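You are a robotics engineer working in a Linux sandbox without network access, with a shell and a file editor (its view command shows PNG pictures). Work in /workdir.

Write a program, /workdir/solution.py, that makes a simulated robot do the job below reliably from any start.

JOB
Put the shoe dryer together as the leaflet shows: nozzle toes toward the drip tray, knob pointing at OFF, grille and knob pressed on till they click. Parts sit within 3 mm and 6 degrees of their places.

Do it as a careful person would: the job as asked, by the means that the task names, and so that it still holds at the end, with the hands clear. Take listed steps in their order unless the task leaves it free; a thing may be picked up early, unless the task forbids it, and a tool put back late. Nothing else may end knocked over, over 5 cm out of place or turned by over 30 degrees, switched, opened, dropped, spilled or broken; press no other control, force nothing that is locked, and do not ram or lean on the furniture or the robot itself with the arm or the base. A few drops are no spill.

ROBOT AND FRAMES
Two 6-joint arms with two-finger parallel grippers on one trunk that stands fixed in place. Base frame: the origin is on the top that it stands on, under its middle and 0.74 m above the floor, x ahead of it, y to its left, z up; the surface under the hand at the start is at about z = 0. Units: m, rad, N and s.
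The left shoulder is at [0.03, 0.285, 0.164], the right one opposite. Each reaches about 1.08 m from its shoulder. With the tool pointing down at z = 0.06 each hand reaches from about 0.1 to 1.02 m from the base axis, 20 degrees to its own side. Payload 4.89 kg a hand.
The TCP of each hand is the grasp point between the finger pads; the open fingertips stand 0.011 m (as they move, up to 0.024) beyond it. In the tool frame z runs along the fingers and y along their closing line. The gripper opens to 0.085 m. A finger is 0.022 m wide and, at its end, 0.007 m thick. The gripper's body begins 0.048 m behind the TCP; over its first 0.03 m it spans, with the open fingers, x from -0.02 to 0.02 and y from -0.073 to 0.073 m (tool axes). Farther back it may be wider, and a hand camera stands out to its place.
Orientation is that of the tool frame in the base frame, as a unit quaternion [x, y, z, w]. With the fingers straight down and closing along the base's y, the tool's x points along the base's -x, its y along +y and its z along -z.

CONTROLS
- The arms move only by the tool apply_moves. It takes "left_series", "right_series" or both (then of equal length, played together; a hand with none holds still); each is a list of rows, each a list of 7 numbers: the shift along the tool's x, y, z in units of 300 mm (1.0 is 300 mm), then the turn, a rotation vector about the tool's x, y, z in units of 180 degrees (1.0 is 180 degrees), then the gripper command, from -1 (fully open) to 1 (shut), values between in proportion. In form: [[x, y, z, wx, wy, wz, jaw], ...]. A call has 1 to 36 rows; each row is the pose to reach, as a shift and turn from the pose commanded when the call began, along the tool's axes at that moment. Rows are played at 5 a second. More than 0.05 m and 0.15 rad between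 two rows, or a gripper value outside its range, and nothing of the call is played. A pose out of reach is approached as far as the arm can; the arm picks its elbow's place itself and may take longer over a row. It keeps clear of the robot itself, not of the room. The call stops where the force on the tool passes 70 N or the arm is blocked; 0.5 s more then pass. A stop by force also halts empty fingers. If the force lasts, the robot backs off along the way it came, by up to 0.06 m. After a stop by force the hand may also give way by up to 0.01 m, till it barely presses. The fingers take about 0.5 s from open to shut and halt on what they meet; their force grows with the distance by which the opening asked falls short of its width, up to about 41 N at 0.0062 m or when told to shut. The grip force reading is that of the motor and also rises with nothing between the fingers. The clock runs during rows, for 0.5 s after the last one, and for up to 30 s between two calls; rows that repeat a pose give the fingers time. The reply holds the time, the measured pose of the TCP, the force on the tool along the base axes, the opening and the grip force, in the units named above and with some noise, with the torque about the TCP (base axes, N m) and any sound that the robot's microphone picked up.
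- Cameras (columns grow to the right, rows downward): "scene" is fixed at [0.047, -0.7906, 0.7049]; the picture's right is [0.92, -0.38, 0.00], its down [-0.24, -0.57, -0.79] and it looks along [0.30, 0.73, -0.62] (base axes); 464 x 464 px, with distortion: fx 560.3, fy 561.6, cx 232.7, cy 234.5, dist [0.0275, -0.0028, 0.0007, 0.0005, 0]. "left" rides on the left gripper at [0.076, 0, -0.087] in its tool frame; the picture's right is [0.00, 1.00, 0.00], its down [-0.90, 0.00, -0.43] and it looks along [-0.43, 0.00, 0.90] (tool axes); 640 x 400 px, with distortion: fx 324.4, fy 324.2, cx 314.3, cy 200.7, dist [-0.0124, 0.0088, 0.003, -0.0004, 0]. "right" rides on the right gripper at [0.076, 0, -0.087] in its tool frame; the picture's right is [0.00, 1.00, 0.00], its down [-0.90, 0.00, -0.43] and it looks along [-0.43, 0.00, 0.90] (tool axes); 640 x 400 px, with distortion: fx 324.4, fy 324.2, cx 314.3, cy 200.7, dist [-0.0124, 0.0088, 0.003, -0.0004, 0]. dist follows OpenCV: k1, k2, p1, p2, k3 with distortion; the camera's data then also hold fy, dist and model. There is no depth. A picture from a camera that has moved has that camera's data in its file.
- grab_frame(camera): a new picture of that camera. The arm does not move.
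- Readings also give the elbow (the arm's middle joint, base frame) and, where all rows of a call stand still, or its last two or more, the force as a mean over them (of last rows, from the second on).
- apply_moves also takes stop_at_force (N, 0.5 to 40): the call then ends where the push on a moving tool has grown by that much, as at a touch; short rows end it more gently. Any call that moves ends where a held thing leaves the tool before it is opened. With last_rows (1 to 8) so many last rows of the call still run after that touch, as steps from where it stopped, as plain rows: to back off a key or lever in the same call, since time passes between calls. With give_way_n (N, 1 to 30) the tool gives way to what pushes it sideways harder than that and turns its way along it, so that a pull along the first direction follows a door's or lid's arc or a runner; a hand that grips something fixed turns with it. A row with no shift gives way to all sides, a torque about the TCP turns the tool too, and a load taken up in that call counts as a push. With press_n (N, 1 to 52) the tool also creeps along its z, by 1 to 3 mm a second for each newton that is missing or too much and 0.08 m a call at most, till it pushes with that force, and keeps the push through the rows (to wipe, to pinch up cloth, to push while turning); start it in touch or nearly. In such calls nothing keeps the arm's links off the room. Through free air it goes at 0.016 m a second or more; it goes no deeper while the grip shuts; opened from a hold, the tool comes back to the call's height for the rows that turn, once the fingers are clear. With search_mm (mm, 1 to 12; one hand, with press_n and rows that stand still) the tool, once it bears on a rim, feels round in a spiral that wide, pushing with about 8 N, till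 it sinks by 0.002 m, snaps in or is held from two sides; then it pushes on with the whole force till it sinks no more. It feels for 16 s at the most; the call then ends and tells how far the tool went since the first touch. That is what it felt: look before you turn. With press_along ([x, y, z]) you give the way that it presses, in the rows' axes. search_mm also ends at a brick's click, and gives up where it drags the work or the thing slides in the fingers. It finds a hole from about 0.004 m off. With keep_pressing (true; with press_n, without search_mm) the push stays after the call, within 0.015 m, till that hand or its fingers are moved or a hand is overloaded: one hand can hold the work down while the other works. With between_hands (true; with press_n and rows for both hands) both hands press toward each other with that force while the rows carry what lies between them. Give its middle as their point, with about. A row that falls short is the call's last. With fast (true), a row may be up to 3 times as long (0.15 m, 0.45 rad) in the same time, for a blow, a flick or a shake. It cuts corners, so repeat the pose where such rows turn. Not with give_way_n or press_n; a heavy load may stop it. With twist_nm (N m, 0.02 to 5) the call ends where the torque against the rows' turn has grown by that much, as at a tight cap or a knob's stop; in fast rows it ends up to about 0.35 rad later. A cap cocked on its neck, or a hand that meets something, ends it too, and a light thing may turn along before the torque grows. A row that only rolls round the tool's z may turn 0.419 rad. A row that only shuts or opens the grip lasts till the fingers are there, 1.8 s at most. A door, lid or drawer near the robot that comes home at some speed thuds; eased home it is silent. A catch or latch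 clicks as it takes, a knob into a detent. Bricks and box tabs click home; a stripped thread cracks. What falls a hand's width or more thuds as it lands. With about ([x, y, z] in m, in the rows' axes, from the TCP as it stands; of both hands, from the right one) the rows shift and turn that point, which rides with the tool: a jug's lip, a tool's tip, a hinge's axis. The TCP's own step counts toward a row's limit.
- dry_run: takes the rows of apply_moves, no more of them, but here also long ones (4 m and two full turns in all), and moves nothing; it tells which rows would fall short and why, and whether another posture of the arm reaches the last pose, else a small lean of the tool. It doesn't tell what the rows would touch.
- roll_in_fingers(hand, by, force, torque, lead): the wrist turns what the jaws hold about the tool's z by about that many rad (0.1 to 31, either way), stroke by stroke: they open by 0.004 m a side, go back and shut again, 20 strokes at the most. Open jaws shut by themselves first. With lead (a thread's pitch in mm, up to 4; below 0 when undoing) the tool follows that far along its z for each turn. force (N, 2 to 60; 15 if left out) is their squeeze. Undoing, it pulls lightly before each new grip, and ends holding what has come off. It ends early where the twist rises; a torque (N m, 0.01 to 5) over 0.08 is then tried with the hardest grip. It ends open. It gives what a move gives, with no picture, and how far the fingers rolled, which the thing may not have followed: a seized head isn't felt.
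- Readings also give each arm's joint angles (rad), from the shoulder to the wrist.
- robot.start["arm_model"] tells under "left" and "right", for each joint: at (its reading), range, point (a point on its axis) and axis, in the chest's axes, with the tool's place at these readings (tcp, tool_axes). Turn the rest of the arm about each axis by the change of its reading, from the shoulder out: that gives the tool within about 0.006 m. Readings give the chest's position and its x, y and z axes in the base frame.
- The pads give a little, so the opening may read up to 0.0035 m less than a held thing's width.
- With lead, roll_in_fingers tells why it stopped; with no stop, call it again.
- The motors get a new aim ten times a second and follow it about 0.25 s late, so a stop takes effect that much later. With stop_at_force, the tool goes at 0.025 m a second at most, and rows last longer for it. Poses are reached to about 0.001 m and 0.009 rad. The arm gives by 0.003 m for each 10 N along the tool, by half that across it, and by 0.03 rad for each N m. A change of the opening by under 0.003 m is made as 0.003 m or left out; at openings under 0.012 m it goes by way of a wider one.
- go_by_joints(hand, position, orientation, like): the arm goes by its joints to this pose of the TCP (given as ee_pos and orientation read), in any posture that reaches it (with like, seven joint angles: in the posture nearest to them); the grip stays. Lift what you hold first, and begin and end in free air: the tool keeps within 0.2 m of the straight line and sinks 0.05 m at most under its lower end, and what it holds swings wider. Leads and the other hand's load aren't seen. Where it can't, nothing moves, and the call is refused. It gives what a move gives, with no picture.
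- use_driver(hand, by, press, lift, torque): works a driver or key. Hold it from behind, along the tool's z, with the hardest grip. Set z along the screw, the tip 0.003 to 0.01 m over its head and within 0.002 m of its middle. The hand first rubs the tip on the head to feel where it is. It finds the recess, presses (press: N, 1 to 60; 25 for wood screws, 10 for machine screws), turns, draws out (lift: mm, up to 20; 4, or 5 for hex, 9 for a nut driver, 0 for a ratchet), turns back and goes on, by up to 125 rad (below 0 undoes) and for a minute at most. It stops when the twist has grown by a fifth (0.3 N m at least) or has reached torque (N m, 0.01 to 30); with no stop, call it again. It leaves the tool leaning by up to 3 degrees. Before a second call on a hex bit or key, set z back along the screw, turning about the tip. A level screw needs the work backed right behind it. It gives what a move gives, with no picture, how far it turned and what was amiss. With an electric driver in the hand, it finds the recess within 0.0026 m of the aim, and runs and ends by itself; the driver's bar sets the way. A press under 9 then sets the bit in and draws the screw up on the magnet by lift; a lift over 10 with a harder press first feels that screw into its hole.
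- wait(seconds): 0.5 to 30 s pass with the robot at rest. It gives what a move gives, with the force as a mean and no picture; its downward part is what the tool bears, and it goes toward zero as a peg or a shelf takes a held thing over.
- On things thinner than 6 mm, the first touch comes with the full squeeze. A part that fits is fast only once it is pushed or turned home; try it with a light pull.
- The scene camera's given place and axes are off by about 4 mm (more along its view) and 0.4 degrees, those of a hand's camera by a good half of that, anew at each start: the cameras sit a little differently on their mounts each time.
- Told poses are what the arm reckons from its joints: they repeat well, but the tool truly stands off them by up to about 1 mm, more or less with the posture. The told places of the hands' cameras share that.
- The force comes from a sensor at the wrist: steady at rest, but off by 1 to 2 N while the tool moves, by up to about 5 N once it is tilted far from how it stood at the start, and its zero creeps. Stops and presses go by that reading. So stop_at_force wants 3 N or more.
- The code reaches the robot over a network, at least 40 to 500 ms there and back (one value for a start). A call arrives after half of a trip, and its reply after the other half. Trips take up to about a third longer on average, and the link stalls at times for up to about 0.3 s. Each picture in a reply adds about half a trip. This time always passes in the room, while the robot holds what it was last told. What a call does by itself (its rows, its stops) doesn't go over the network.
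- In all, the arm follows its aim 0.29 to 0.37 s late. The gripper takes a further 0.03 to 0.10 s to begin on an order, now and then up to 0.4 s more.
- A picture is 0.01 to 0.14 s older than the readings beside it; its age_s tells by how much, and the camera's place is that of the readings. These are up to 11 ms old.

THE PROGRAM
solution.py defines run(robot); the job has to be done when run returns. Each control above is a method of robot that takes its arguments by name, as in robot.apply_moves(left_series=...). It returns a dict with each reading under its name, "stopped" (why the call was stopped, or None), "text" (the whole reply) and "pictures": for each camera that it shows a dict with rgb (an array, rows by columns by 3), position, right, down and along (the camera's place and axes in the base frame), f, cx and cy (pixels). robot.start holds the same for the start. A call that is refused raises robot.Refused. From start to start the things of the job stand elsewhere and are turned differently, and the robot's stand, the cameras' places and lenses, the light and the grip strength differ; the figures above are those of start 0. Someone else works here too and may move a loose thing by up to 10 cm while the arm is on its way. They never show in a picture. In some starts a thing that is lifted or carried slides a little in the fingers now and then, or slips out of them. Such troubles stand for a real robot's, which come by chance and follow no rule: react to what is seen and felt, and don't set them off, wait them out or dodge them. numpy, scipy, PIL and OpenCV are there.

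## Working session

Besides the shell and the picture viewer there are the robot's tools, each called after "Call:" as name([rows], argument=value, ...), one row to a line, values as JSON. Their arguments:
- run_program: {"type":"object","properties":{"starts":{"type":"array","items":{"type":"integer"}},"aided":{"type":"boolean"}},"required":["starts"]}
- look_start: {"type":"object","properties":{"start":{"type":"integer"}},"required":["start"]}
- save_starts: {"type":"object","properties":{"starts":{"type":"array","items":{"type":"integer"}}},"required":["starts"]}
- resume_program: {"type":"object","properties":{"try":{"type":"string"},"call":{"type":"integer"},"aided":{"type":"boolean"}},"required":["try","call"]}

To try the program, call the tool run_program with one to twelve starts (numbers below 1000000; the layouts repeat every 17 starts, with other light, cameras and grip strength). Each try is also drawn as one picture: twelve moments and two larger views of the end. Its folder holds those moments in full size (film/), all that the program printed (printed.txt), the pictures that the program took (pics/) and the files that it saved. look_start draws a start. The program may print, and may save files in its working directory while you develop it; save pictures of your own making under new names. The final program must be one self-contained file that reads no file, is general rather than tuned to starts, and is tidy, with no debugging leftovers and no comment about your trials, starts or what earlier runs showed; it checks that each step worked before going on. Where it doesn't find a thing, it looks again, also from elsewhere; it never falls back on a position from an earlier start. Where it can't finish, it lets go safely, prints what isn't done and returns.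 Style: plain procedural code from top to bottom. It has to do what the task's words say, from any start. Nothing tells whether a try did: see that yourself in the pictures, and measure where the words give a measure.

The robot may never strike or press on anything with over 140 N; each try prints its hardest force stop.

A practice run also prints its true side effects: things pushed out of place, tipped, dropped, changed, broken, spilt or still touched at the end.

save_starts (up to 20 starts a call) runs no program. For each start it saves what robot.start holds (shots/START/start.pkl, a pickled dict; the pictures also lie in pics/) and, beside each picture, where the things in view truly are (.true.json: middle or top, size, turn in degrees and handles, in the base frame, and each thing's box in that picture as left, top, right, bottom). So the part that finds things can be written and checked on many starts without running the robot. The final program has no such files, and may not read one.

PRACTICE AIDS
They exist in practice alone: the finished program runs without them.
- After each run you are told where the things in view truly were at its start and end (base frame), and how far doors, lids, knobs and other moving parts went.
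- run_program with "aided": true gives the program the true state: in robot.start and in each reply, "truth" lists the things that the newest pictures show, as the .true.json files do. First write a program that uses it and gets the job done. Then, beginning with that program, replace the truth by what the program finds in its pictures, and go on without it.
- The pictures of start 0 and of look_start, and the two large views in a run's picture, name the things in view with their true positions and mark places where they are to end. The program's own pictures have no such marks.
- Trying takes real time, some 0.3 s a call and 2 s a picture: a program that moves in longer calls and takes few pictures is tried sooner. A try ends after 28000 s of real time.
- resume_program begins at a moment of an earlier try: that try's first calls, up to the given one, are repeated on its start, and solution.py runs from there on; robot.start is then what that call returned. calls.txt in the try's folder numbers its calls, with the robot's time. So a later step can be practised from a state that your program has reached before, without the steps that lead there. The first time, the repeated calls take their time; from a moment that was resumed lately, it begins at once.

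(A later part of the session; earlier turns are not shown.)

```bash
cd /workdir && cat dev/p6_look.py dev/p3_things.py
```

```text
# ---------------------------------------------------------------- getting about

def route(hand, goal, other_arm):
    blocks, load = obstacles() + [CLUTTER], load_balls(hand)
    return find_path(hand, model_joints(hand), goal, lambda joints: clearance(hand, joints, blocks, opening_now(hand), load, other_arm))


def park(hand):
    """Takes the arm to the first waiting posture that it can get to."""
    for joints, _ in parks_for(hand):
        path = route(hand, joints, whole_arm(OTHER[hand]))
        if path:
            follow(hand, path)
            state["parked"].add(hand)
            return


def go(hand, tool, down=0.0, insist=True):
    """Brings the tool to a pose from which it can go straight down by so much; the other arm makes way.

    Tells whether there was a way. Unless it is to insist, it gives up where the other arm would have to dodge.
    """
    other, column = OTHER[hand], column_joints(hand, tool, np.linspace(0, -down, 4))[0]
    load = load_balls(hand)
    if np.isnan(column).any() or clearance(hand, column[0], obstacles() + [CLUTTER], opening_now(hand), load)[0] < 0:
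        return False
    if load is not None:
        load = np.array([np.c_[carry(pose, load[:, :3]), load[:, 3]] for pose in arm_shape(hand, column)[0]])
    for _ in range(2):
        choices = [(None, whole_arm(other))] * (other in state["parked"]) + parks_for(other)[:None if insist else 1]
        gaps = [min(arm_gap(hand, column, balls, load).min(), 0.02) for _, balls in choices]
        for k in np.argsort(-np.array(gaps), kind="stable")[:4]:
            joints, balls = choices[k]
            dodge = gaps[k] > 0.002 and (joints is None or route(other, joints, whole_arm(hand)))
            path = dodge and route(hand, column[0], balls)
            if path:
                if joints is not None:
                    follow(other, dodge)
                state["parked"] = {other}
                follow(hand, path)
                return True
        if not insist or max(gaps, default=0) <= 0.002:
            break
        park(hand)
    return False


def rise_clear(hand):
    """Lifts the hand straight up until it and its load are clear of the things below."""
    tool, load = tool_now(hand), load_balls(hand)
    heights = np.arange(0, 0.2, 0.02)
    room = clearance(hand, column_joints(hand, tool, heights)[0], obstacles() + [CLUTTER], opening_now(hand), load)
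    height = heights[np.argmax(np.minimum(room, 0.012))]
    if height:
        glide(hand, shift(z=height) @ tool, 0.01, stop_at_force=12)


# ---------------------------------------------------------------- looking

COUNTS = {"tray": 1, "nozzle": 2, "wheel": 1, "filter": 1, "grille": 1, "tube": 4, "knob": 1}

# Places of the left camera, where it looks and the hand's heading; the right camera takes their mirror images.
SURVEYS = [
    [((0.42, 0.3, 0.46), (0.42, 0.37), 0), ((0.45, 0.08, 0.46), (0.47, 0.05), 0), ((0.24, 0.04, 0.42), (0.16, 0.06), 0),
     ((0.26, 0.16, 0.4), (0.13, 0.26), -30), ((0.32, 0.27, 0.44), (0.25, 0.42), 0), ((0.32, 0.52, 0.44), (0.25, 0.5), 0)],
    [((0.5, 0.3, 0.42), (0.6, 0.38), 0), ((0.36, 0.2, 0.4), (0.42, 0.12), 40), ((0.3, -0.1, 0.4), (0.3, -0.2), 0),
     ((0.14, -0.14, 0.4), (0.03, -0.2), 20), ((0.3, -0.3, 0.4), (0.16, -0.45), 30), ((0.38, 0.35, 0.38), (0.36, 0.5), -20)]]


def look(hand, eye, target, yaw, insist=False):
    """A view from the eye toward the target, or None where the arm can't get there."""
    along = unit(np.subtract(target, eye))
    for heading_now in np.radians(yaw + np.array([0, 25, -25])):
        camera = shift(*eye)
        right = unit(np.cross([np.cos(heading_now), np.sin(heading_now), 0], along))
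        camera[:3, :3] = np.c_[right, np.cross(along, right), along]
        if go(hand, camera @ inverse(state["told mount"][hand]), insist=insist):
            return take_view(hand)
    return None


def survey(places):
    views = [look(hand, eye * MIRROR[hand], np.r_[target, 0] * MIRROR[hand], yaw * MIRROR[hand][1])
             for hand in HANDS for eye, target, yaw in places]
    return [view for view in views if view]


def look_around(hands, point, distance, ways, enough):
    """Views of a point from several of the ways (heading, slant), each by the first hand that gets there."""
    views = []
    for yaw, slant in ways:
        ahead = np.array([np.cos(np.radians(yaw)), np.sin(np.radians(yaw)), 0])
        eye = point + distance * (UP * np.cos(np.radians(slant)) - ahead * np.sin(np.radians(slant)))
        for hand in hands if len(views) < enough else ():
            view = look(hand, eye, point + 0.02 * ahead, yaw)
            if view:
                views.append(view)
                break
    return views


def move_body(pose):
    """Takes note of the body's pose; the parts that sit in it go along."""
    for thing in state["things"]:
        if thing.get("seat") is not None:
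            thing["pose"] = pose @ inverse(state["body"]["pose"]) @ thing["pose"]
    state["body"]["pose"] = pose


def recheck(views, *skipped):
    """Looks whether the things that the views show still stand where they did. Those that don't are lost."""
    for thing in things_but(*skipped):
        if thing.get("seat") is None:
            fit = fit_thing(views, thing["kind"], thing["pose"], things_but(thing), (7, 4, 3))
            if fit["seen"] > 0.6 and fit["worth"] < 0.4:
                lose(thing)
            elif fit["seen"] > 0.6 and fit["worth"] > 0.75 and thing is not state["body"]:
                thing["pose"] = fit["pose"]


def lose(thing):
    """Takes note that a thing is no longer where it was, and has to be looked for there."""
    state["lost"].append(middle(thing))
    if thing["pose"][2, 3] > 0.03 and np.linalg.norm(middle(thing)[:2] - state["body"]["pose"][:2, 3]) < 0.25:
        state["doubt"] = True
    if thing["kind"] in COUNTS:
        state["things"] = [other for other in state["things"] if other is not thing]
    else:
        thing["lost"] = True


def missing():
    kinds = [thing["kind"] for thing in state["things"] if not thing.get("lost")]
    return [kind for kind, count in {"body": 1, "leaflet": 1, **COUNTS}.items() for _ in range(count - kinds.count(kind))]


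def find_large(views, least):
    """Looks in the views for the body and the leaflet, if they are missing."""
    for kind in ("body", "leaflet"):
        if kind in missing() and (kind == "body" or "body" not in missing()):
            if kind == "body":
                found = detect(views, colour_votes(views, []), "body", 1, [], least)
            else:
                found = detect_leaflet(views, state["body"], least)
            if found and kind not in state:
                state[kind] = found[0]
                state["things"].append(found[0])
            elif found:
                if kind == "body":
                    move_body(found[0]["pose"])
                state[kind].update(pose=found[0]["pose"], lost=False)


def find_parts(views, least):
    """Looks in the views for the parts that are missing."""
    kinds = [kind for kind in COUNTS if kind in missing()]
    votes = colour_votes(views, things_but()) if kinds else None
    for kind in kinds:
        bar = least + 0.08 * (KINDS[kind][0] == "dark") - 0.05 * (kind == "filter")
        state["things"] += detect(views, votes, kind, missing().count(kind), things_but(), bar)


def explore():
    """Finds the table's edges and all things on it, and calibrates both hand cameras on the way."""
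    for hand in HANDS:
        make_view(hand, state["reading"]["pictures"][hand])
    reach = np.max([(balls[:, :2] + balls[:, 3:]).max(0) for balls in map(whole_arm, HANDS)], 0)
    state.update({"far wall": max(0.69, reach[0] + 0.012), "left wall": max(0.54, reach[1] + 0.012), "right edge": 0.66})
    for hand in HANDS:
        tool = tool_now(hand)
        glide(hand, shift(z=max(0.34 - tool[2, 3], 0)) @ tool)
    views = []
    for places in SURVEYS:
        if "leaflet" not in state:
            views += survey(places)
            measure_table(views, [])
            find_large(views, 0.4)
    if "body" not in state:
        raise Trouble("the dryer body was not found")
    if "leaflet" in state:
        state["unknown"] = []
    body = state["body"]
    for hand in HANDS:
        views += look_around([hand], body["pose"][:3, 3] + 0.06 * UP, 0.26, ((0, 0), (90, 15), (180, 25), (-90, 15)), 4)
        pose, agreement = calibrate(hand, [view for view in views if view["hand"] == hand], body["pose"], things_but(body))
        if agreement < 0.8:
            print(f"the {hand} camera's views of the body agree poorly")
        body["pose"] = pose
        state["calibrated"].add(hand)
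    recheck(views)
    measure_table(views, things_but())
    find_parts(views, 0.6)
    recheck(views)
    if missing():
        views += survey(SURVEYS[1])
        find_parts(views, 0.52)

# ---------------------------------------------------------------- the things

def slanted_ring(back, front, half_x, rounding):
    """A cross-section of the nozzle between a point (y, z) on its back and one on its front."""
    (y, z), (dy, dz) = np.add(back, front) / 2, np.subtract(back, front)
    half_y = np.hypot(dy, dz) / 2
    section = ring(half_x, half_y, 0, min(rounding, half_y - 1e-4), facets=3)
    return carry(shift(0, y, z) @ turn("x", np.degrees(np.arctan2(dz, dy))), section)


NOZZLE_RINGS = [ring(0.018, 0.026, z, 0.0097, facets=3) for z in (0, 0.024)] + [
    slanted_ring(row[:2], row[2:4], *row[4:]) for row in 0.001 * np.array([
        (20.75, 44.35, -25.1, 41.8, 19.6, 11.4), (12.0, 65.0, -28.85, 55.6, 20.2, 13.3),
        (-2.1, 82.1, -32.5, 67.3, 20.8, 12.1), (-17.6, 93.1, -40.2, 74.9, 19.4, 10.9),
        (-33.25, 97.9, -46.55, 79.7, 18.2, 9.0), (-42.9, 98.1, -51.1, 84.2, 14.5, 7.2),
        (-50.0, 96.5, -54.2, 87.25, 9.75, 4.6)])]

LEAFLET_FACE = shift(0, -0.0964, 0.0065) @ turn("x", 60) @ shift(y=0.1495)

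MODELS = {
    "leaflet": build_model([(*(carry(LEAFLET_FACE, ring(0.2097, 0.1495, z)) for z in (-0.005, 0)), "light", False)]),
    "leaflet foot": build_model([prism(ring(0.2097, 0.02, 0, y=-0.077), 0.005, "light")]),
    "body": build_model(
        [prism(ring(0.1598, 0.0598, 0.0045, 0.0118), 0.0594, "pale"), prism(ring(0.148, 0.0325, 0.002, y=-0.0875), 0.0244, "pale")]
        + [prism(ring(0.0145, 0.0225, 0.06, 0.0062, x=x), 0.077, "dark") for x in (0.12, -0.12)],
        [(ring(0.00736, 0.0354, 0.0595, x=-0.07), "dark"), (circle(0.0359, 0.0595), "dark")]),
    "filter": build_model([prism(ring(0.00695, 0.0347, 0), 0.0535, "green", True)]),
    "wheel": build_model([prism(circle(0.032, 0), 0.0029, "red"), prism(circle(0.008, 0.0029, facets=20), 0.0266, "any", True)]),
    "knob": build_model([prism(circle(0.0153, 0, facets=28), 0.0182, "dark")], [(ring(0.0016, 0.007, 0.0197, y=0.008), "light")]),
    "grille": build_model(
        [prism(circle(0.035, 0), 0.005, "dark"), prism(circle(0.0409, 0.005), 0.0097, "dark"),
         prism(circle(0.0091, 0.0097, facets=20), 0.023, "any")], [(circle(0.0328, 0.0098), "any")]),
    "tray": build_model([(ring(0.1297, 0.0223, 0, 0.005), ring(0.13, 0.0223, 0.0208, 0.005), "blue", False)]),
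    "tube": build_model(
        [prism(ring(0.018, 0.026, 0, 0.0099), 0.075, "slate", True), prism(ring(0.01465, 0.0226, 0.075, 0.0062), 0.0908, "slate"),
         (ring(0.01465, 0.0226, 0.0908, 0.0062), ring(0.0124, 0.0202, 0.095, 0.0041), "slate", False)],
        [(ring(0.01185, 0.0199, 0.0951, 0.0036), "dark")]),
    "nozzle": build_model([(lower, upper, "blue", False) for lower, upper in zip(NOZZLE_RINGS, NOZZLE_RINGS[1:])]),
}

POINTER = build_model([prism(ring(0.0016, 0.007, 0.0196, y=0.008), 0.0197, "light")])

# For each kind: its colour class, the turn after which it looks the same (0 if it is round),
# and the directions in its own frame that point up when it rests on the table, upright first.
KINDS = {
    "body": ("grey", 360, [(0, 0, 1)]),
    "leaflet": ("not table", 360, [(0, 0, 1)]),
    "leaflet foot": ("not table", 360, [(0, 0, 1)]),
    "tray": ("blue", 180, [(0, 0, 1), (0, 1, 0)]),
    "nozzle": ("blue", 360, [(0, 0, 1), (1, 0, 0.03), (-1, 0, 0.03), (0, 0.952, 0.306), (0, -0.92, -0.39)]),
    "wheel": ("red", 0, [(0, 0, 1)]),
    "filter": ("green", 180, [(0, 0, 1), (1, 0, 0), (0, 1, 0)]),
    "grille": ("dark", 0, [(0, 0, 1)]),
    "tube": ("dark", 180, [(0, 0, 1), (1, 0, 0), (0, 1, 0), (0, 0, -1)]),
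    "knob": ("dark", 0, [(0, 0, 1), (1, 0, 0)]),
}


def resting(kind, up):
    """The pose of a thing that rests on the table with its middle over the origin."""
    pose = np.eye(4)
    pose[:3, :3] = Rotation.align_vectors([UP], [unit(np.array(up, float))])[0].as_matrix()
    corners = carry(pose, MODELS[kind]["corners"])
    return shift(*-(corners.min(0) + corners.max(0))[:2] / 2, 0 if up[2] == 1 else -corners[:, 2].min()) @ pose


def model_distance(kind, pose, points):
    """About how far the points lie outside the thing; below zero inside it."""
    hulls = MODELS[kind]["hulls"]
    local = carry(inverse(pose), points)
    return np.min([(local @ hull[:, :3].T - hull[:, 3]).max(-1) for hull in hulls], 0)


def middle(thing):
    return carry(thing["pose"], MODELS[thing["kind"]]["middle"])


def is_upright(pose):
    return pose[2, 2] > 0.98
```

```bash
cd /workdir && cat dev/p1_arm.py; ls runs/014_start11; sed -n 190,198p runs/014_start11/calls.txt | cut -c1-400
```

```text
"""Assembles the shoe dryer as its leaflet shows.

The hand cameras find the table's walls, the leaflet, the dryer body and the loose parts by
fitting shape models to the pictures. Each part is then gripped by whichever arm gets at it,
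measured in the fingers, lined up with its place, pushed home by feel and checked by sight.
Lengths are in metres. A pose is a 4 x 4 matrix, in the base frame unless it is said otherwise.
"""
import cv2
import numpy as np
from scipy.ndimage import maximum_filter
from scipy.spatial.transform import Rotation

HANDS = ("left", "right")
OTHER = {"left": "right", "right": "left"}
MIRROR = {"left": np.array([1.0, 1.0, 1.0]), "right": np.array([1.0, -1.0, 1.0])}
UP = np.array([0.0, 0.0, 1.0])
FULL_OPEN = 0.085

state = {}


class Trouble(Exception):
    """A step did not go as it should."""


# ---------------------------------------------------------------- poses

def shift(x=0.0, y=0.0, z=0.0):
    pose = np.eye(4)
    pose[:3, 3] = x, y, z
    return pose


def turn(axis, degrees):
    pose = np.eye(4)
    pose[:3, :3] = Rotation.from_euler(axis, degrees, degrees=True).as_matrix()
    return pose


def inverse(pose):
    return np.linalg.inv(pose)


def carry(pose, points):
    return np.asarray(points) @ pose[:3, :3].T + pose[:3, 3]


def nudged(pose, step):
    """The pose shifted by step[:3] and turned about its own origin by the rotation vector step[3:]."""
    new = pose.copy()
    new[:3, :3] = Rotation.from_rotvec(step[3:]).as_matrix() @ pose[:3, :3]
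    new[:3, 3] += step[:3]
    return new


def difference(pose, reference):
    """The step with which nudged() takes the reference to the pose."""
    spin = Rotation.from_matrix(pose[:3, :3] @ reference[:3, :3].T).as_rotvec()
    return np.r_[pose[:3, 3] - reference[:3, 3], spin]


def heading(pose):
    return np.degrees(np.arctan2(pose[1, 0], pose[0, 0]))


def unit(vectors):
    return vectors / np.maximum(np.linalg.norm(vectors, axis=-1, keepdims=True), 1e-12)


DOWN = turn("y", 180)


# ---------------------------------------------------------------- the arms

ARM_ROOT = np.array([0.06, 0.42, 0.164])
UPPER_ARM, FOREARM, SIDE_STEP, WRIST, HAND_LENGTH = 0.425, 0.392, 0.134, 0.1, 0.242
JOINT_LOW = np.array([-2.9, -1.6, 0.15, -1.1, 0.35, -3.0])
JOINT_HIGH = np.array([2.9, 1.9, 2.82, 4.7, 2.79, 3.0])
LINK_RADII = np.repeat([0.068, 0.051, 0.068, 0.045, 0.048], [3, 8, 4, 8, 10])
SHOULDER_BALLS, FOREARM_BALLS, WRIST_BALLS = slice(0, 11), slice(15, 21), slice(23, 33)


def arm_shape(hand, joints):
    """Tool poses, and the middles of the balls that wrap the links, for rows of joint angles."""
    q = np.atleast_2d(joints)
    zero = np.zeros(len(q))
    ahead = np.stack([np.cos(q[:, 0]), -np.sin(q[:, 0]), zero], 1)
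    aside = np.stack([np.sin(q[:, 0]), np.cos(q[:, 0]), zero], 1)
    pitch = q[:, 1] + q[:, 2] - q[:, 3]

    def way(angle):
        return np.sin(angle)[:, None] * ahead + np.cos(angle)[:, None] * UP

    def along(origin, direction, lengths):
        return origin[:, None] + direction[:, None] * np.array(lengths)[:, None]

    upper, fore, neck = way(q[:, 1]), way(q[:, 1] + q[:, 2]), way(pitch + np.pi / 2)
    axes = np.stack([ahead, aside, zero[:, None] + UP], 2)
    axes = axes @ Rotation.from_euler("YXZ", np.c_[pitch, q[:, 4] - np.pi / 2, q[:, 5]]).as_matrix() @ DOWN[:3, :3]
    root = zero[:, None] + ARM_ROOT
    elbow = root + UPPER_ARM * upper
    wrist = elbow + FOREARM * fore
    head = wrist - SIDE_STEP * aside + WRIST * neck
    balls = np.concatenate([
        along(root, -aside, [0.08, 0.12, 0.155]),
        along(root - 0.138 * aside, upper, np.linspace(0.06, 0.365, 8)),
        along(elbow, -aside, [0.015, 0.06, 0.11, 0.155]),
        along(elbow - 0.007 * aside, fore, np.linspace(0.06, 0.35, 8)),
        along(wrist, aside, [0.018, -0.03, -0.075]),
        along(wrist - SIDE_STEP * aside, neck, [-0.025, 0.015, 0.055]),
        along(head, axes[:, :, 2], [-0.025, 0.015, 0.055, 0.095])], 1)
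    mirror = MIRROR[hand]
    tools = np.tile(np.eye(4), (len(q), 1, 1))
    tools[:, :3, :3] = axes * mirror * mirror[:, None]
    tools[:, :3, 3] = (head + HAND_LENGTH * axes[:, :, 2]) * mirror
    return tools, balls * mirror


def joints_for(hand, tools):
    """Joint angles, elbow up, for tool poses; a row is NaN where its pose is out of reach."""
    tools = np.asarray(tools).reshape(-1, 4, 4)
    mirror = MIRROR[hand]
    axes = tools[:, :3, :3] * mirror * mirror[:, None]
    head = tools[:, :3, 3] * mirror - HAND_LENGTH * axes[:, :, 2] - ARM_ROOT
    radius = np.hypot(head[:, 0], head[:, 1])
    with np.errstate(invalid="ignore"):
        pan = np.arctan2(head[:, 1], head[:, 0]) + np.arcsin(SIDE_STEP / np.maximum(radius, SIDE_STEP))
        local = Rotation.from_euler("z", -pan[:, None]).as_matrix() @ axes @ DOWN[:3, :3]
        pitch = np.arctan2(local[:, 0, 2], local[:, 2, 2])
        lean = -np.arcsin(np.clip(local[:, 1, 2], -1, 1))
        roll = np.arctan2(local[:, 1, 0], local[:, 1, 1])
        out = np.sqrt(radius ** 2 - SIDE_STEP ** 2) - WRIST * np.cos(pitch)
        high = head[:, 2] + WRIST * np.sin(pitch)
        elbow = np.arccos((out ** 2 + high ** 2 - UPPER_ARM ** 2 - FOREARM ** 2) / (2 * UPPER_ARM * FOREARM))
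        lift = np.arctan2(out, high) - np.arctan2(FOREARM * np.sin(elbow), UPPER_ARM + FOREARM * np.cos(elbow))
    q = np.stack([-pan, lift, elbow, lift + elbow - pitch, lean + np.pi / 2, roll], 1)
    q[~(np.all((q > JOINT_LOW) & (q < JOINT_HIGH), 1) & (radius > 0.17))] = np.nan
    return q


def tip_reach(opening):
    """How far the fingertips stand beyond the TCP at this opening."""
    return np.sqrt(0.05715 ** 2 - (opening / 2 - 0.0049) ** 2) - 0.032


def hand_balls(opening):
    """Balls (x, y, z, radius) that wrap the gripper and its camera, in the tool frame."""
    half, tip = opening / 2, tip_reach(opening)
    balls = [(0, 0, -0.125, 0.043), (0, 0, -0.098, 0.042), (0.055, 0, -0.113, 0.016)]
    for side in (1, -1):
        balls += [(0.084, 0.008 * side, -0.099, 0.026), (0, 0.016 * side, -0.068, 0.021),
                  (-0.044, 0.011 * side, -0.088, 0.018), (-0.044, 0.011 * side, -0.115, 0.018),
                  (0, side * (0.04 + 0.28 * half), -0.088, 0.021), (0, side * (0.025 + 0.7 * half), -0.064, 0.02)]
        for x in (-0.0072, 0.0, 0.0072):
            balls += [(x, side * (half + 0.0037), tip - back, 0.0039) for back in (0.0039, 0.011, 0.022)]
        for x in (-0.004, 0.004):
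            balls += [(x, side * (half + 0.009), tip - back, 0.006) for back in (0.012, 0.022, 0.033)]
            balls += [(2.5 * x, side * (half + out), tip - 0.05, 0.01) for out in (0.007, 0.022)]
    return np.array(balls)


def joints_now(hand):
    return np.delete(np.array(state["reading"][hand + "_joint angles"], float), 2)


def tool_now(hand):
    pose = shift(*state["reading"][hand + "_ee_pos"])
    pose[:3, :3] = Rotation.from_quat(state["reading"][hand + "_orientation"]).as_matrix()
    return pose


def opening_now(hand):
    return float(np.clip(state["reading"][hand + "_grip_width"], 0, FULL_OPEN))


def whole_arm(hand, joints=None):
    """All balls (x, y, z, radius) of an arm and its hand."""
    tools, links = arm_shape(hand, joints_now(hand) if joints is None else joints)
    grip = hand_balls(opening_now(hand))
    grip = grip[grip[:, 3] > 0.005]
    return np.r_[np.c_[links[0], LINK_RADII], np.c_[carry(tools[0], grip[:, :3]), grip[:, 3]]]


# ---------------------------------------------------------------- keeping clear

def block(pose, half_x, half_y, low, high, rounding=0.0, berth=0.0):
    """An obstacle: a prism with rounded corners, and the extra berth that it is given."""
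    return pose @ shift(z=(low + high) / 2), np.array([half_x, half_y, (high - low) / 2]), rounding, berth


FIXTURES = [block(shift(), 0.052, 0.052, 0, 0.09, 0.052, 0.006),
            block(shift(-0.02), 0.095, 0.026, 0.085, 0.12, 0.01, 0.006),
            block(shift(z=0.1) @ turn("y", -15), 0.026, 0.026, 0, 1.0, 0.026, 0.012)]
FIXTURES += [block(shift(0.06, y), radius, radius, 0, top, radius, 0.006)
             for y in (0.42, -0.42) for radius, top in ((0.076, 0.05), (0.064, 0.228))]
OWN_FOOT = {"left": (3, 4), "right": (5, 6)}


def block_distance(obstacle, points):
    pose, half, rounding, berth = obstacle
    over = np.abs((points - pose[:3, 3]) @ pose[:3, :3]) - half
    flat = over[..., :2] + rounding
    flat = np.linalg.norm(np.maximum(flat, 0), axis=-1) + np.minimum(flat.max(-1), 0) - rounding
    high = over[..., 2]
    return np.hypot(np.maximum(flat, 0), np.maximum(high, 0)) + np.minimum(np.maximum(flat, high), 0) - berth


def ball_distance(points, radii, balls):
    """For each row of points, the least gap between their balls and the given ones."""
    square = (points ** 2).sum(-1)[..., None] + (balls[..., None, :, :3] ** 2).sum(-1)
    square = square - 2 * points @ np.swapaxes(balls[..., :3], -1, -2)
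    return (np.sqrt(np.maximum(square, 0)) - radii[:, None] - balls[..., None, :, 3]).min((-1, -2))


def clearance(hand, joints, obstacles, opening, load=None, other_arm=None):
    """For each row of joint angles, the least room that the arm, the hand and its load have to spare."""
    joints = np.atleast_2d(joints)
    room = np.full(len(joints), -1.0)
    valid = ~np.isnan(joints).any(1)
    if not valid.any():
        return room
    tools, links = arm_shape(hand, joints[valid])
    grip = hand_balls(opening)
    grip[:, 3] += np.where(grip[:, 3] > 0.012, 0.003, 0.0)
    bare = len(LINK_RADII) + len(grip)
    if load is not None:
        grip = np.r_[grip, load]
    points = np.concatenate([links, grip[:, :3] @ np.swapaxes(tools[:, :3, :3], 1, 2) + tools[:, None, :3, 3]], 1)
    radii = np.r_[LINK_RADII + 0.006, grip[:, 3]]
    gaps = np.minimum(state["far wall"] - points[..., 0], state["left wall"] - points[..., 1]) - 0.004
    gaps = np.minimum(gaps, points[..., 1] + 0.95)
    gaps[:, :bare] = np.minimum(gaps[:, :bare], points[:, :bare, 2] + 0.002)
    for index, obstacle in enumerate(FIXTURES + obstacles):
        pose, half = obstacle[:2]
        near = ((points - pose[:3, 3]) ** 2).sum(-1) < (np.linalg.norm(half) + radii + 0.06) ** 2
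        near[:, :WRIST_BALLS.start if index in OWN_FOOT[hand] else 4] = False
        if near.any():
            gaps[near] = np.minimum(gaps[near], block_distance(obstacle, points[near]))
    gaps -= radii
    least = gaps.min(1)
    own = np.concatenate([links, np.broadcast_to(LINK_RADII[:, None], links.shape[:2] + (1,))], 2)
    coarse = np.flatnonzero((radii > 0.005) | (np.arange(len(radii)) >= bare))
    for first, balls in ((WRIST_BALLS.start, SHOULDER_BALLS), (WRIST_BALLS.stop, FOREARM_BALLS)):
        outer = coarse[coarse >= first]
        least = np.minimum(least, ball_distance(points[:, outer], radii[outer], own[:, balls]) - 0.008)
    if other_arm is not None:
        least = np.minimum(least, ball_distance(points[:, coarse], radii[coarse], other_arm) - 0.012)
    room[valid] = least
    return room


def joint_line(start, end):
    steps = np.abs(end - start) @ [0.7, 0.7, 0.5, 0.35, 0.3, 0.14] / 0.02
    return np.linspace(start, end, int(steps) + 2)


def tool_line(start, end, step=0.02):
    """Tool poses along the straight way between two poses, both ends included."""
    gap = difference(end, start)
    count = int(max(np.linalg.norm(gap[:3]), 0.3 * np.linalg.norm(gap[3:])) / step) + 1
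    return np.array([nudged(start, gap * k / count) for k in range(count + 1)])


def find_path(hand, start, goal, room_at, berth=0.015, tries=150):
    """Corners of a free way in joint space, or None. It keeps the berth, except close to tight ends."""
    ends = np.array([start, goal])
    end_room = np.minimum(room_at(ends), berth) - 0.002
    if end_room[1] < -0.003:
        return None

    def free(a, b):
        line = joint_line(a, b)
        away = np.abs(line[:, None] - ends) @ [0.7, 0.7, 0.5, 0.35, 0.3, 0.14]
        needed = np.minimum((end_room + 0.1 * np.maximum(away - 0.03, 0)).min(1), berth)
        heads = arm_shape(hand, line)[1][:, -4, :2] * MIRROR[hand][:2] - ARM_ROOT[:2]
        if np.linalg.norm(heads, axis=1).min() < 0.16:
            return False
        return all((room_at(line[k::3]) >= needed[k::3]).all() for k in range(min(3, len(line))))

    if free(start, goal):
        return [start, goal]
    tools = arm_shape(hand, ends)[0]
    trees = [[(start, None)], [(goal, None)]]
    random = np.random.default_rng(0)
    for attempt in range(tries):
        if attempt < 8:
            via = joints_for(hand, shift(z=0.06 * (attempt // 2 + 1)) @ tools[attempt % 2])[0]
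        else:
            mix = random.uniform()
            via = mix * start + (1 - mix) * goal
            jog = random.normal(size=6) * [0.1, 0.1, 0.08, 0.15, 0.15, 0.3] * random.choice([0.5, 1.0, 1.8])
            via = joints_for(hand, nudged(arm_shape(hand, via)[0][0], jog + [0, 0, 0.06, 0, 0, 0]))[0]
        if room_at(via)[0] < 0.5 * berth:
            continue
        joined = []
        for tree in trees:
            order = np.argsort([np.abs(node - via) @ [3, 3, 2, 1, 1, 0.5] for node, _ in tree])
            parent = next((k for k in order[:2] if free(tree[k][0], via)), None)
            if parent is not None:
                tree.append((via, parent))
                joined.append(tree)
        if len(joined) == 2:
            halves = []
            for tree in trees:
                halves.append([tree[-1]])
                while halves[-1][-1][1] is not None:
                    halves[-1].append(tree[halves[-1][-1][1]])
            corners = [node for node, _ in halves[0][::-1] + halves[1][1:]]
            path, at = [start], 0
            while at < len(corners) - 1:
                at = next(k for k in range(len(corners) - 1, at, -1) if k == at + 1 or free(corners[at], corners[k]))
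                path.append(corners[at])
            return path
    return None


# ---------------------------------------------------------------- moving

def play(hand, poses, origin=None, **options):
    """Moves the tool through the poses, taken as steps from the origin (the measured pose if none is given)."""
    origin = tool_now(hand) if origin is None else origin
    for first in range(0, len(poses), 36):
        rows = []
        for pose in poses[first:first + 36]:
            step = inverse(origin) @ pose
            spin = Rotation.from_matrix(step[:3, :3]).as_rotvec()
            rows.append([*map(float, step[:3, 3] / 0.3), *map(float, spin / np.pi), state["jaw"][hand]])
        state["reading"] = state["robot"].apply_moves(**{hand + "_series": rows}, **options)
        if state["reading"]["stopped"]:
            break
        origin = poses[first + len(rows) - 1]
    return state["reading"]["stopped"]


def glide(hand, goal, step=0.035, **options):
    """Moves the tool straight to the goal; tells why it stopped short, if it did."""
    poses = list(tool_line(tool_now(hand), goal, step)[1:])
    return play(hand, poses + ([] if options else poses[-1:]), **options)


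def follow(hand, path):
    """Moves the arm along a way in joint space."""
    poses = []
    for start, end in zip(path, path[1:]):
        line = np.linspace(start, end, 60)
        tools = arm_shape(hand, line)[0]
        shifts = np.linalg.norm(np.diff(tools[:, :3, 3], axis=0), axis=1) / 0.04
        spins = Rotation.from_matrix(tools[1:, :3, :3] @ np.swapaxes(tools[:-1, :3, :3], 1, 2)).magnitude() / 0.135
        swings = np.abs(np.diff(line, axis=0)).max(1) / 0.16
        rows = np.r_[0, np.cumsum(np.max([shifts, spins, swings], 0) + 1e-9)]
        marks = np.interp(np.linspace(0, rows[-1], int(rows[-1]) + 2)[1:], rows, np.linspace(0, 1, 60))
        poses += list(arm_shape(hand, start + np.r_[marks, 1.0][:, None] * (end - start))[0])
    stopped = play(hand, poses, arm_shape(hand, path[0])[0][0])
    if stopped:
        raise Trouble(f"the {hand} arm was stopped on its way: {stopped}")
    if np.linalg.norm(tool_now(hand)[:3, 3] - poses[-1][:3, 3]) > 0.01:
        raise Trouble(f"the {hand} arm fell short of its aim")


def set_jaws(hand, opening):
    state["jaw"][hand] = float(np.clip(1 - 2 * opening / FULL_OPEN, -1, 1))
    play(hand, [tool_now(hand)] * 2)


def model_joints(hand):
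    """The joint angles at which the arm model gives the measured tool pose."""
    joints = joints_for(hand, tool_now(hand))[0]
    return joints if np.abs(joints - joints_now(hand)).max() < 0.05 else joints_now(hand)

calls.txt
film
film.png
log.txt
pics
printed.txt
rec.pkl
solution.py
190 390.9 s apply_moves
191 396.4 s apply_moves
192 396.5 s grab_frame
193 397.7 s apply_moves
194 401.2 s apply_moves
195 402.4 s apply_moves
196 403.7 s apply_moves
197 405.0 s apply_moves
198 408.1 s apply_moves
```

```bash
cd /workdir && cat dev/p5_plan.py
```

```text
# ---------------------------------------------------------------- planning grips

# Rounded prisms (x, y, half x, half y, low, high, rounding) that wrap each kind of thing.
BULK = {
    "body": [(0, 0, 0.16, 0.06, 0, 0.06, 0.012), (0, -0.086, 0.148, 0.034, 0, 0.025, 0),
             (0.12, 0, 0.015, 0.023, 0, 0.08, 0.006), (-0.12, 0, 0.015, 0.023, 0, 0.08, 0.006)],
    "leaflet": [(0, 0, 0.21, 0.097, 0, 0.012, 0), (0, 0.047, 0.21, 0.05, 0, 0.16, 0)],
    "filter": [(0, 0, 0.007, 0.035, 0, 0.054, 0)],
    "wheel": [(0, 0, 0.032, 0.032, 0, 0.014, 0.032), (0, 0, 0.008, 0.008, 0.01, 0.027, 0.008)],
    "knob": [(0, 0, 0.016, 0.016, 0, 0.021, 0.016)],
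    "grille": [(0, 0, 0.041, 0.041, 0, 0.01, 0.041), (0, 0, 0.009, 0.009, 0.006, 0.024, 0.009)],
    "tray": [(0, 0, 0.13, 0.0225, 0, 0.022, 0.003)],
    "tube": [(0, 0, 0.018, 0.026, 0, 0.095, 0.009)],
    "nozzle": [(0, -0.001, 0.02, 0.027, 0, 0.07, 0.009), (0, -0.024, 0.021, 0.03, 0.058, 0.099, 0.009)],
}
ACROSS, ALONG, ENDS = [(1, 0, 0), (-1, 0, 0)], [(0, 1, 0), (0, -1, 0)], [(0, 0, 1), (0, 0, -1)]
AROUND = [(np.cos(angle), np.sin(angle), 0) for angle in np.radians(np.arange(0, 360, 15))]

# Where the fingers can take a part: the point, the closing lines, the width there, how far the fingertips
# go past the point, how low they may go while the part stands, and how well the grip serves to fit the part.
PINCHES = {
    "filter": [((0, 0, 0.048), ACROSS, 0.014, 0.007, 0, 1), ((0, 0, 0.036), ACROSS, 0.014, 0.006, 0, 0),
               ((0, 0, 0.034), ALONG, 0.0695, 0.005, 0, 0), ((0, 0, 0.027), ENDS, 0.0535, 0.005, 0, 0)],
    "wheel": [((0, 0, 0.022), AROUND, 0.016, 0.006, 0.015, 1)],
    "knob": [((0, 0, 0.011), AROUND, 0.031, 0.007, 0, 1)],
    "grille": [((0, 0, 0.019), AROUND, 0.018, 0.005, 0.012, 1)],
    "tray": [((x, y, 0.018), [(0, way, 0)], 0.003, 0.0055, 0.005, float(x != 0))
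             for x, way in ((0.05, -1), (-0.05, 1), (0, 1), (0, -1)) for y in (0.021, -0.021)]
    + [((x, 0, 0.012), ALONG, 0.045, 0.006, 0, 0) for x in (0.05, 0, -0.05)],
    "tube": [((0, 0, 0.062), ACROSS, 0.036, 0.012, 0, 1), ((0, 0, 0.062), ALONG, 0.052, 0.012, 0, 0.5),
             ((0, 0, 0.045), ACROSS, 0.036, 0.008, 0, 0), ((0, 0, 0.045), ALONG, 0.052, 0.008, 0, 0)],
    "nozzle": [((0, -0.011, 0.064), ACROSS, 0.041, 0.015, 0, 1), ((0, 0, 0.02), ALONG, 0.052, 0.005, 0, 0)],
}
RISE = 0.12
COLUMN = np.array([0, 0.012, 0.03, 0.055, 0.085, RISE])
CLUTTER = block(shift(), 1.0, 1.0, -0.1, 0.098)
HOME = {hand: np.array([-0.2 if hand == "right" else 0.0, -0.12, 1.62, 1.94, np.pi / 2, 0.0]) for hand in HANDS}
PARKS = np.array([(pan, lift, elbow, lift + elbow + 0.8, np.pi / 2, 0) for pan in (-0.7, 0, 0.3, 0.65, 1.0)
                  for lift, elbow in ((-0.05, 1.2), (-0.4, 1.3), (0.3, 0.7))])


def blocks_of(thing, berth=0.002):
    blocks = [block(thing["pose"] @ shift(x, y), *size, berth) for x, y, *size in BULK[thing["kind"]]]
    if thing["kind"] == "leaflet":
        blocks.append(block(thing["pose"] @ LEAFLET_FACE, 0.21, 0.15, -0.008, 0, 0, berth + 0.003))
    return blocks


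def things_but(*left_out):
    """The things that stand about, without the given ones and those in a hand."""
    return [thing for thing in state["things"] if not any(thing is one for one in (*left_out, *state["held"].values()))]


def obstacles(*left_out):
    return [piece for thing in things_but(*left_out) for piece in blocks_of(thing)] + state["unknown"]


def part_balls(kind, pose):
    """Balls (x, y, z, radius) that fill a part at this pose."""
    balls = []
    for x, y, half_x, half_y, low, high, rounding in BULK[kind]:
        half = np.array([half_x, half_y, (high - low) / 2])
        radius = max(half.min(), 0.008)
        rows = [np.linspace(-1, 1, int(np.ceil(size / radius * 0.9))) * (size - radius) if size > radius * 1.12 else [0] for size in half]
        points = np.stack(np.meshgrid(*rows), -1).reshape(-1, 3) + [x, y, (low + high) / 2]
        points = points[block_distance(block(shift(x, y), half_x, half_y, -1, 1, rounding), points) < -0.5 * radius]
        balls.append(np.c_[carry(pose, points), np.full(len(points), 1.15 * radius)])
    return np.concatenate(balls)


def load_balls(hand):
    part = state["held"].get(hand)
    return part_balls(part["kind"], part["in hand"]) if part else None


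def grips_on(part, tilts):
    """The grips that the part offers as it lies, each with the tool's pose in the part's frame."""
    pose, grips = part["pose"], []
    for point, lines, width, depth, lowest, merit in PINCHES[part["kind"]]:
        site = carry(pose, point)
        floor = max(0.002, pose[2, 3] + lowest if is_upright(pose) else 0)
        for line in np.array(lines) @ pose[:3, :3].T:
            if abs(line[2]) > 0.25:
                continue
            frame = shift(*site)
            frame[:3, 2] = -pose[:3, 2] if is_upright(pose) else unit(line * line[2] - UP)
            frame[:3, :2] = np.c_[np.cross(line, frame[:3, 2]), line]
            for tilt in tilts:
                slant = np.radians(abs(tilt))
                reach = min(depth, (site[2] - floor - 0.011 * np.sin(slant)) / np.cos(slant))
                tool = frame @ turn("y", tilt) @ shift(z=reach - tip_reach(width))
                palm = hand_balls(width)
                palm = palm[palm[:, 3] > 0.012]
                if reach > -0.005 and (model_distance(part["kind"], pose, carry(tool, palm[:, :3])) > palm[:, 3] - 0.002).all():
                    grips.append({"tool": inverse(pose) @ tool, "width": width, "tilt": tilt,
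                                  "merit": merit * (tilt == 0 and is_upright(pose))})
    return grips


def column_joints(hand, tools, heights=COLUMN):
    """Joint angles for each tool pose at each of the heights above it."""
    lifted = np.array([shift(z=height) for height in heights]) @ np.reshape(tools, (-1, 1, 4, 4))
    return joints_for(hand, lifted).reshape(len(lifted), len(heights), 6)


def parks_for(hand):
    """The postures in which the arm can wait, with its balls in each."""
    parks = np.r_[HOME[hand][None], PARKS]
    parks = parks[clearance(hand, parks, obstacles() + [CLUTTER], FULL_OPEN) > 0.004]
    return [(joints, whole_arm(hand, joints)) for joints in parks]


def arm_gap(hand, joints, other_arm, loads=None):
    """For each row of joint angles, the gap that this arm and its load leave to the balls of the other arm."""
    tools, links = arm_shape(hand, joints)
    grip = hand_balls(FULL_OPEN)
    grip = grip[grip[:, 3] > 0.009]
    points = np.concatenate([links, grip[:, :3] @ np.swapaxes(tools[:, :3, :3], 1, 2) + tools[:, None, :3, 3]], 1)
    gaps = ball_distance(points, np.r_[LINK_RADII + 0.006, grip[:, 3] + 0.003], other_arm) - 0.012
    return gaps if loads is None else np.minimum(gaps, ball_distance(loads[..., :3], loads[0, :, 3], other_arm) - 0.008)


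def column_room(hand, tools, opening, blocks, kind, poses):
    """For each tool pose, the room that is left on the way straight up from it, the other arm making way.

    The hand lifts a part of the given kind from the pose that goes with that tool pose.
    """
    joints = column_joints(hand, tools)
    room = np.where(np.abs(np.diff(joints, axis=1)).max((1, 2)) < 0.5, 1.0, -1.0)
    for level in range(len(COLUMN)):
        good = room > 0
        room[good] = np.minimum(room[good], clearance(hand, joints[good, level], blocks, opening))
    good = np.flatnonzero(room > 0)
    if len(good):
        rows, balls = joints[good][:, 1::2].reshape(-1, 6), part_balls(kind, np.eye(4))
        loads = np.array([np.c_[carry(poses[k], balls[:, :3]) + height * UP, balls[:, 3]] for k in good for height in COLUMN[1::2]])
        own = arm_shape(hand, rows)[1][:, SHOULDER_BALLS]
        own = np.concatenate([own, np.broadcast_to(LINK_RADII[SHOULDER_BALLS, None], own.shape[:2] + (1,))], 2)
        own = (ball_distance(loads[..., :3], balls[:, 3], own) - 0.008).reshape(-1, 3).min(1)
        gaps = [arm_gap(hand, rows, parked, loads).reshape(-1, 3).min(1) for _, parked in parks_for(OTHER[hand])]
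        room[good] = np.min([room[good], own, np.max(gaps, 0) - 0.004], 0)
    return room


def picks(hand, part, grips, blocks):
    """Those of the grips with which this hand can take the part, each with its opening and its score."""
    usable = []
    for width in {grip["width"] for grip in grips}:
        waiting = [grip for grip in grips if grip["width"] == width]
        for spare, cost in ((0.024, 0.0), (0.011, 0.006)):
            if waiting:
                opening = min(width + spare, FULL_OPEN)
                tools = [part["pose"] @ grip["tool"] for grip in waiting]
                room = column_room(hand, tools, opening, blocks, part["kind"], [part["pose"]] * len(tools))
                usable += [dict(grip, hand=hand, opening=opening, score=min(left, 0.012) - cost)
                           for grip, left in zip(waiting, room) if left > 0.001]
                waiting = [grip for grip, left in zip(waiting, room) if left <= 0.001]
    return usable


def turned_alike(kind, pose):
    """The poses in which a part sits as it does in the given one."""
    period = 360 if kind == "knob" else KINDS[kind][1] or 30
    return [pose @ turn("z", angle) for angle in range(0, 360, period)]


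def awkwardness(hand, tools):
    """A small cost for far reaches, reaches across and a twisted wrist."""
    joints = joints_for(hand, tools)
    return 0.001 * (np.abs(joints[:, 5]) + np.abs(joints[:, 0]) + 2 * np.abs(joints[:, 2] - 1.9))


def plan_fitting(part, seat):
    """The best way to take the part from above and bring it to its seat with the same grip, or None."""
    grips = [grip for grip in grips_on(part, [0]) if grip["merit"]]
    under = [state["body"]] + [thing for thing in state["things"] if thing.get("seat") is not None and thing["kind"] != "nozzle"
                               and np.linalg.norm(thing["pose"][:2, 3] - seat[:2, 3]) < 0.02]
    at_seat = np.linalg.norm(part["pose"][:2, 3] - seat[:2, 3]) < 0.006 and part["pose"][2, 3] > 0.008
    plans = []
    for hand in HANDS:
        usable = picks(hand, part, grips, obstacles(part, *under * int(at_seat)))
        options = [dict(grip, goal=goal) for grip in usable for goal in turned_alike(part["kind"], seat)
                   if part["kind"] != "tray" or (inverse(seat) @ goal @ grip["tool"])[1, 3] < 0]
        for width in {option["width"] for option in options}:
            group = [option for option in options if option["width"] == width]
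            ends = np.array([option["goal"] @ option["tool"] for option in group])
            _, first, same = np.unique(np.round(ends.reshape(-1, 16), 1) + 0, axis=0, return_index=True, return_inverse=True)
            room = column_room(hand, ends[first], width + 0.012, obstacles(part, *under), part["kind"],
                               [group[k]["goal"] for k in first])[same.ravel()]
            costs = awkwardness(hand, ends) + awkwardness(hand, [part["pose"] @ option["tool"] for option in group])
            plans += [dict(option, score=option["score"] + min(left, 0.015) + 0.012 * option["merit"] - cost)
                      for option, left, cost in zip(group, room, costs) if left > 0.001]
    return max(plans, key=lambda plan: plan["score"], default=None)


def free_spots(part):
    """Places on the table with room around them, the best first, each with its distance from the nearest thing."""
    grid = np.mgrid[0.12:state["far wall"] - 0.1:0.03, 0.08 - state["right edge"]:state["left wall"] - 0.1:0.03]
    spots = np.c_[grid.reshape(2, -1).T, np.zeros(grid[0].size)]
    room = np.min([block_distance(piece, spots + [0, 0, z]) for piece in FIXTURES + obstacles(part) for z in (0.005, 0.06)], 0)
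    size = np.linalg.norm(MODELS[part["kind"]]["half"][:2])
    from_arms = np.linalg.norm(np.abs(spots[:, :2]) - ARM_ROOT[:2], axis=1)
    scores = np.minimum(room, size + 0.05) + 0.3 * np.minimum(from_arms, 0.32) - 0.06 * np.linalg.norm(spots - middle(part), axis=1)
    chosen = []
    for k in np.argsort(-scores):
        if room[k] > min(size, 0.04) + 0.008 and all(np.linalg.norm(spots[k] - spot) > 0.05 for spot in chosen):
            chosen.append(spots[k])
    return chosen[:14]


def new_rests(part, grip, ups):
    """The rests, about the origin, into which the part can be turned with this grip."""
    rests = []
    for up in ups:
        for same in turned_alike(part["kind"], np.eye(4)) if abs(up[2]) < 1 else [np.eye(4)]:
            rest = resting(part["kind"], up) @ same
            tool = rest @ grip["tool"]
            if abs(tool[2, 1]) < 0.1 and tool[2, 2] < -0.5:
                rests.append(rest)
    return rests


def plan_setting_down(part, options, helps):
    """A free spot for the part, by one of the options (grips, each with a rest), such that helps() accepts its pose there."""
    blocks, balls = obstacles(part), part_balls(part["kind"], np.eye(4))
    for spot in free_spots(part) if options else ():
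        plans = []
        for option in options:
            goals = np.array([shift(*spot) @ turn("z", yaw) @ option["rest"] for yaw in range(0, 360, 30)])
            points = np.array([carry(goal, balls[:, :3]) for goal in goals])
            x, y = points[..., 0], points[..., 1]
            gaps = [x + 0.04, state["far wall"] - x, state["left wall"] - y, state["right edge"] + y]
            gaps = (np.min(gaps + [block_distance(piece, points) for piece in FIXTURES + blocks], 0) - balls[:, 3]).min(1)
            goals, gaps = goals[gaps > 0.008], gaps[gaps > 0.008]
            if len(goals):
                tools, opening = goals @ option["tool"], min(option["width"] + 0.016, FULL_OPEN)
                room = column_room(option["hand"], tools, opening, blocks, part["kind"], goals)
                plans += [dict(option, goal=goal, score=option["score"] + min(left, 0.012) + 0.3 * min(gap, 0.03) - cost)
                          for goal, left, gap, cost in zip(goals, room, gaps, awkwardness(option["hand"], tools)) if left > 0.001]
        for plan in sorted(plans, key=lambda plan: -plan["score"])[:9:3]:
            if helps(plan["goal"]):
                return plan
    return None


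def plan_move(part, ups, helps):
    """A way to take the part and set it down in one of these rests, such that helps() accepts its new pose."""
    grips, options = grips_on(part, (0, 15, -15, 30, -30, 45, -45, 55, -55)), []
    for hand in HANDS:
        found = []
        for grip in picks(hand, part, grips, obstacles(part)):
            off_centre = np.linalg.norm(grip["tool"][:2, 3]) * (part["kind"] == "tray")
            for rest in new_rests(part, grip, ups):
                slant = max(np.arccos(np.clip(-(pose @ grip["tool"])[2, 2], -1, 1)) for pose in (part["pose"], rest))
                found.append(dict(grip, rest=rest, score=grip["score"] - 0.012 * slant - 0.03 * off_centre))
        options += sorted(found, key=lambda option: -option["score"])[:5]
    return plan_setting_down(part, options, helps)


def with_pose(part, pose, question):
    """The answer to the question, asked as if the part stood at this pose."""
    now, part["pose"] = part["pose"], pose
    try:
        return question()
    finally:
        part["pose"] = now


def plan_help(part, seat):
    """A part, and a move for it, after which the given part is easier to fit; or None."""
    ups = KINDS[part["kind"]][2]

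    def stand_up():
        return plan_move(part, ups[:1], lambda pose: with_pose(part, pose, lambda: plan_fitting(part, seat)))

    plan = stand_up()
    if not plan and not is_upright(part["pose"]):
        plan = plan_move(part, ups[1:3], lambda pose: with_pose(part, pose, stand_up))
    if plan:
        return part, plan
    loose = [thing for thing in things_but(part) if thing["kind"] in PINCHES and thing.get("seat") is None]
    gaps = [min(block_distance(piece, middle(part)) for piece in blocks_of(thing)) for thing in loose]
    for k in np.argsort(gaps)[:3]:
        near = loose[k]
        plan = plan_move(near, KINDS[near["kind"]][2][:1], lambda pose: np.linalg.norm(pose[:2, 3] - middle(part)[:2]) > 0.17)
        if gaps[k] < 0.14 and plan:
            return near, plan
    return None
```

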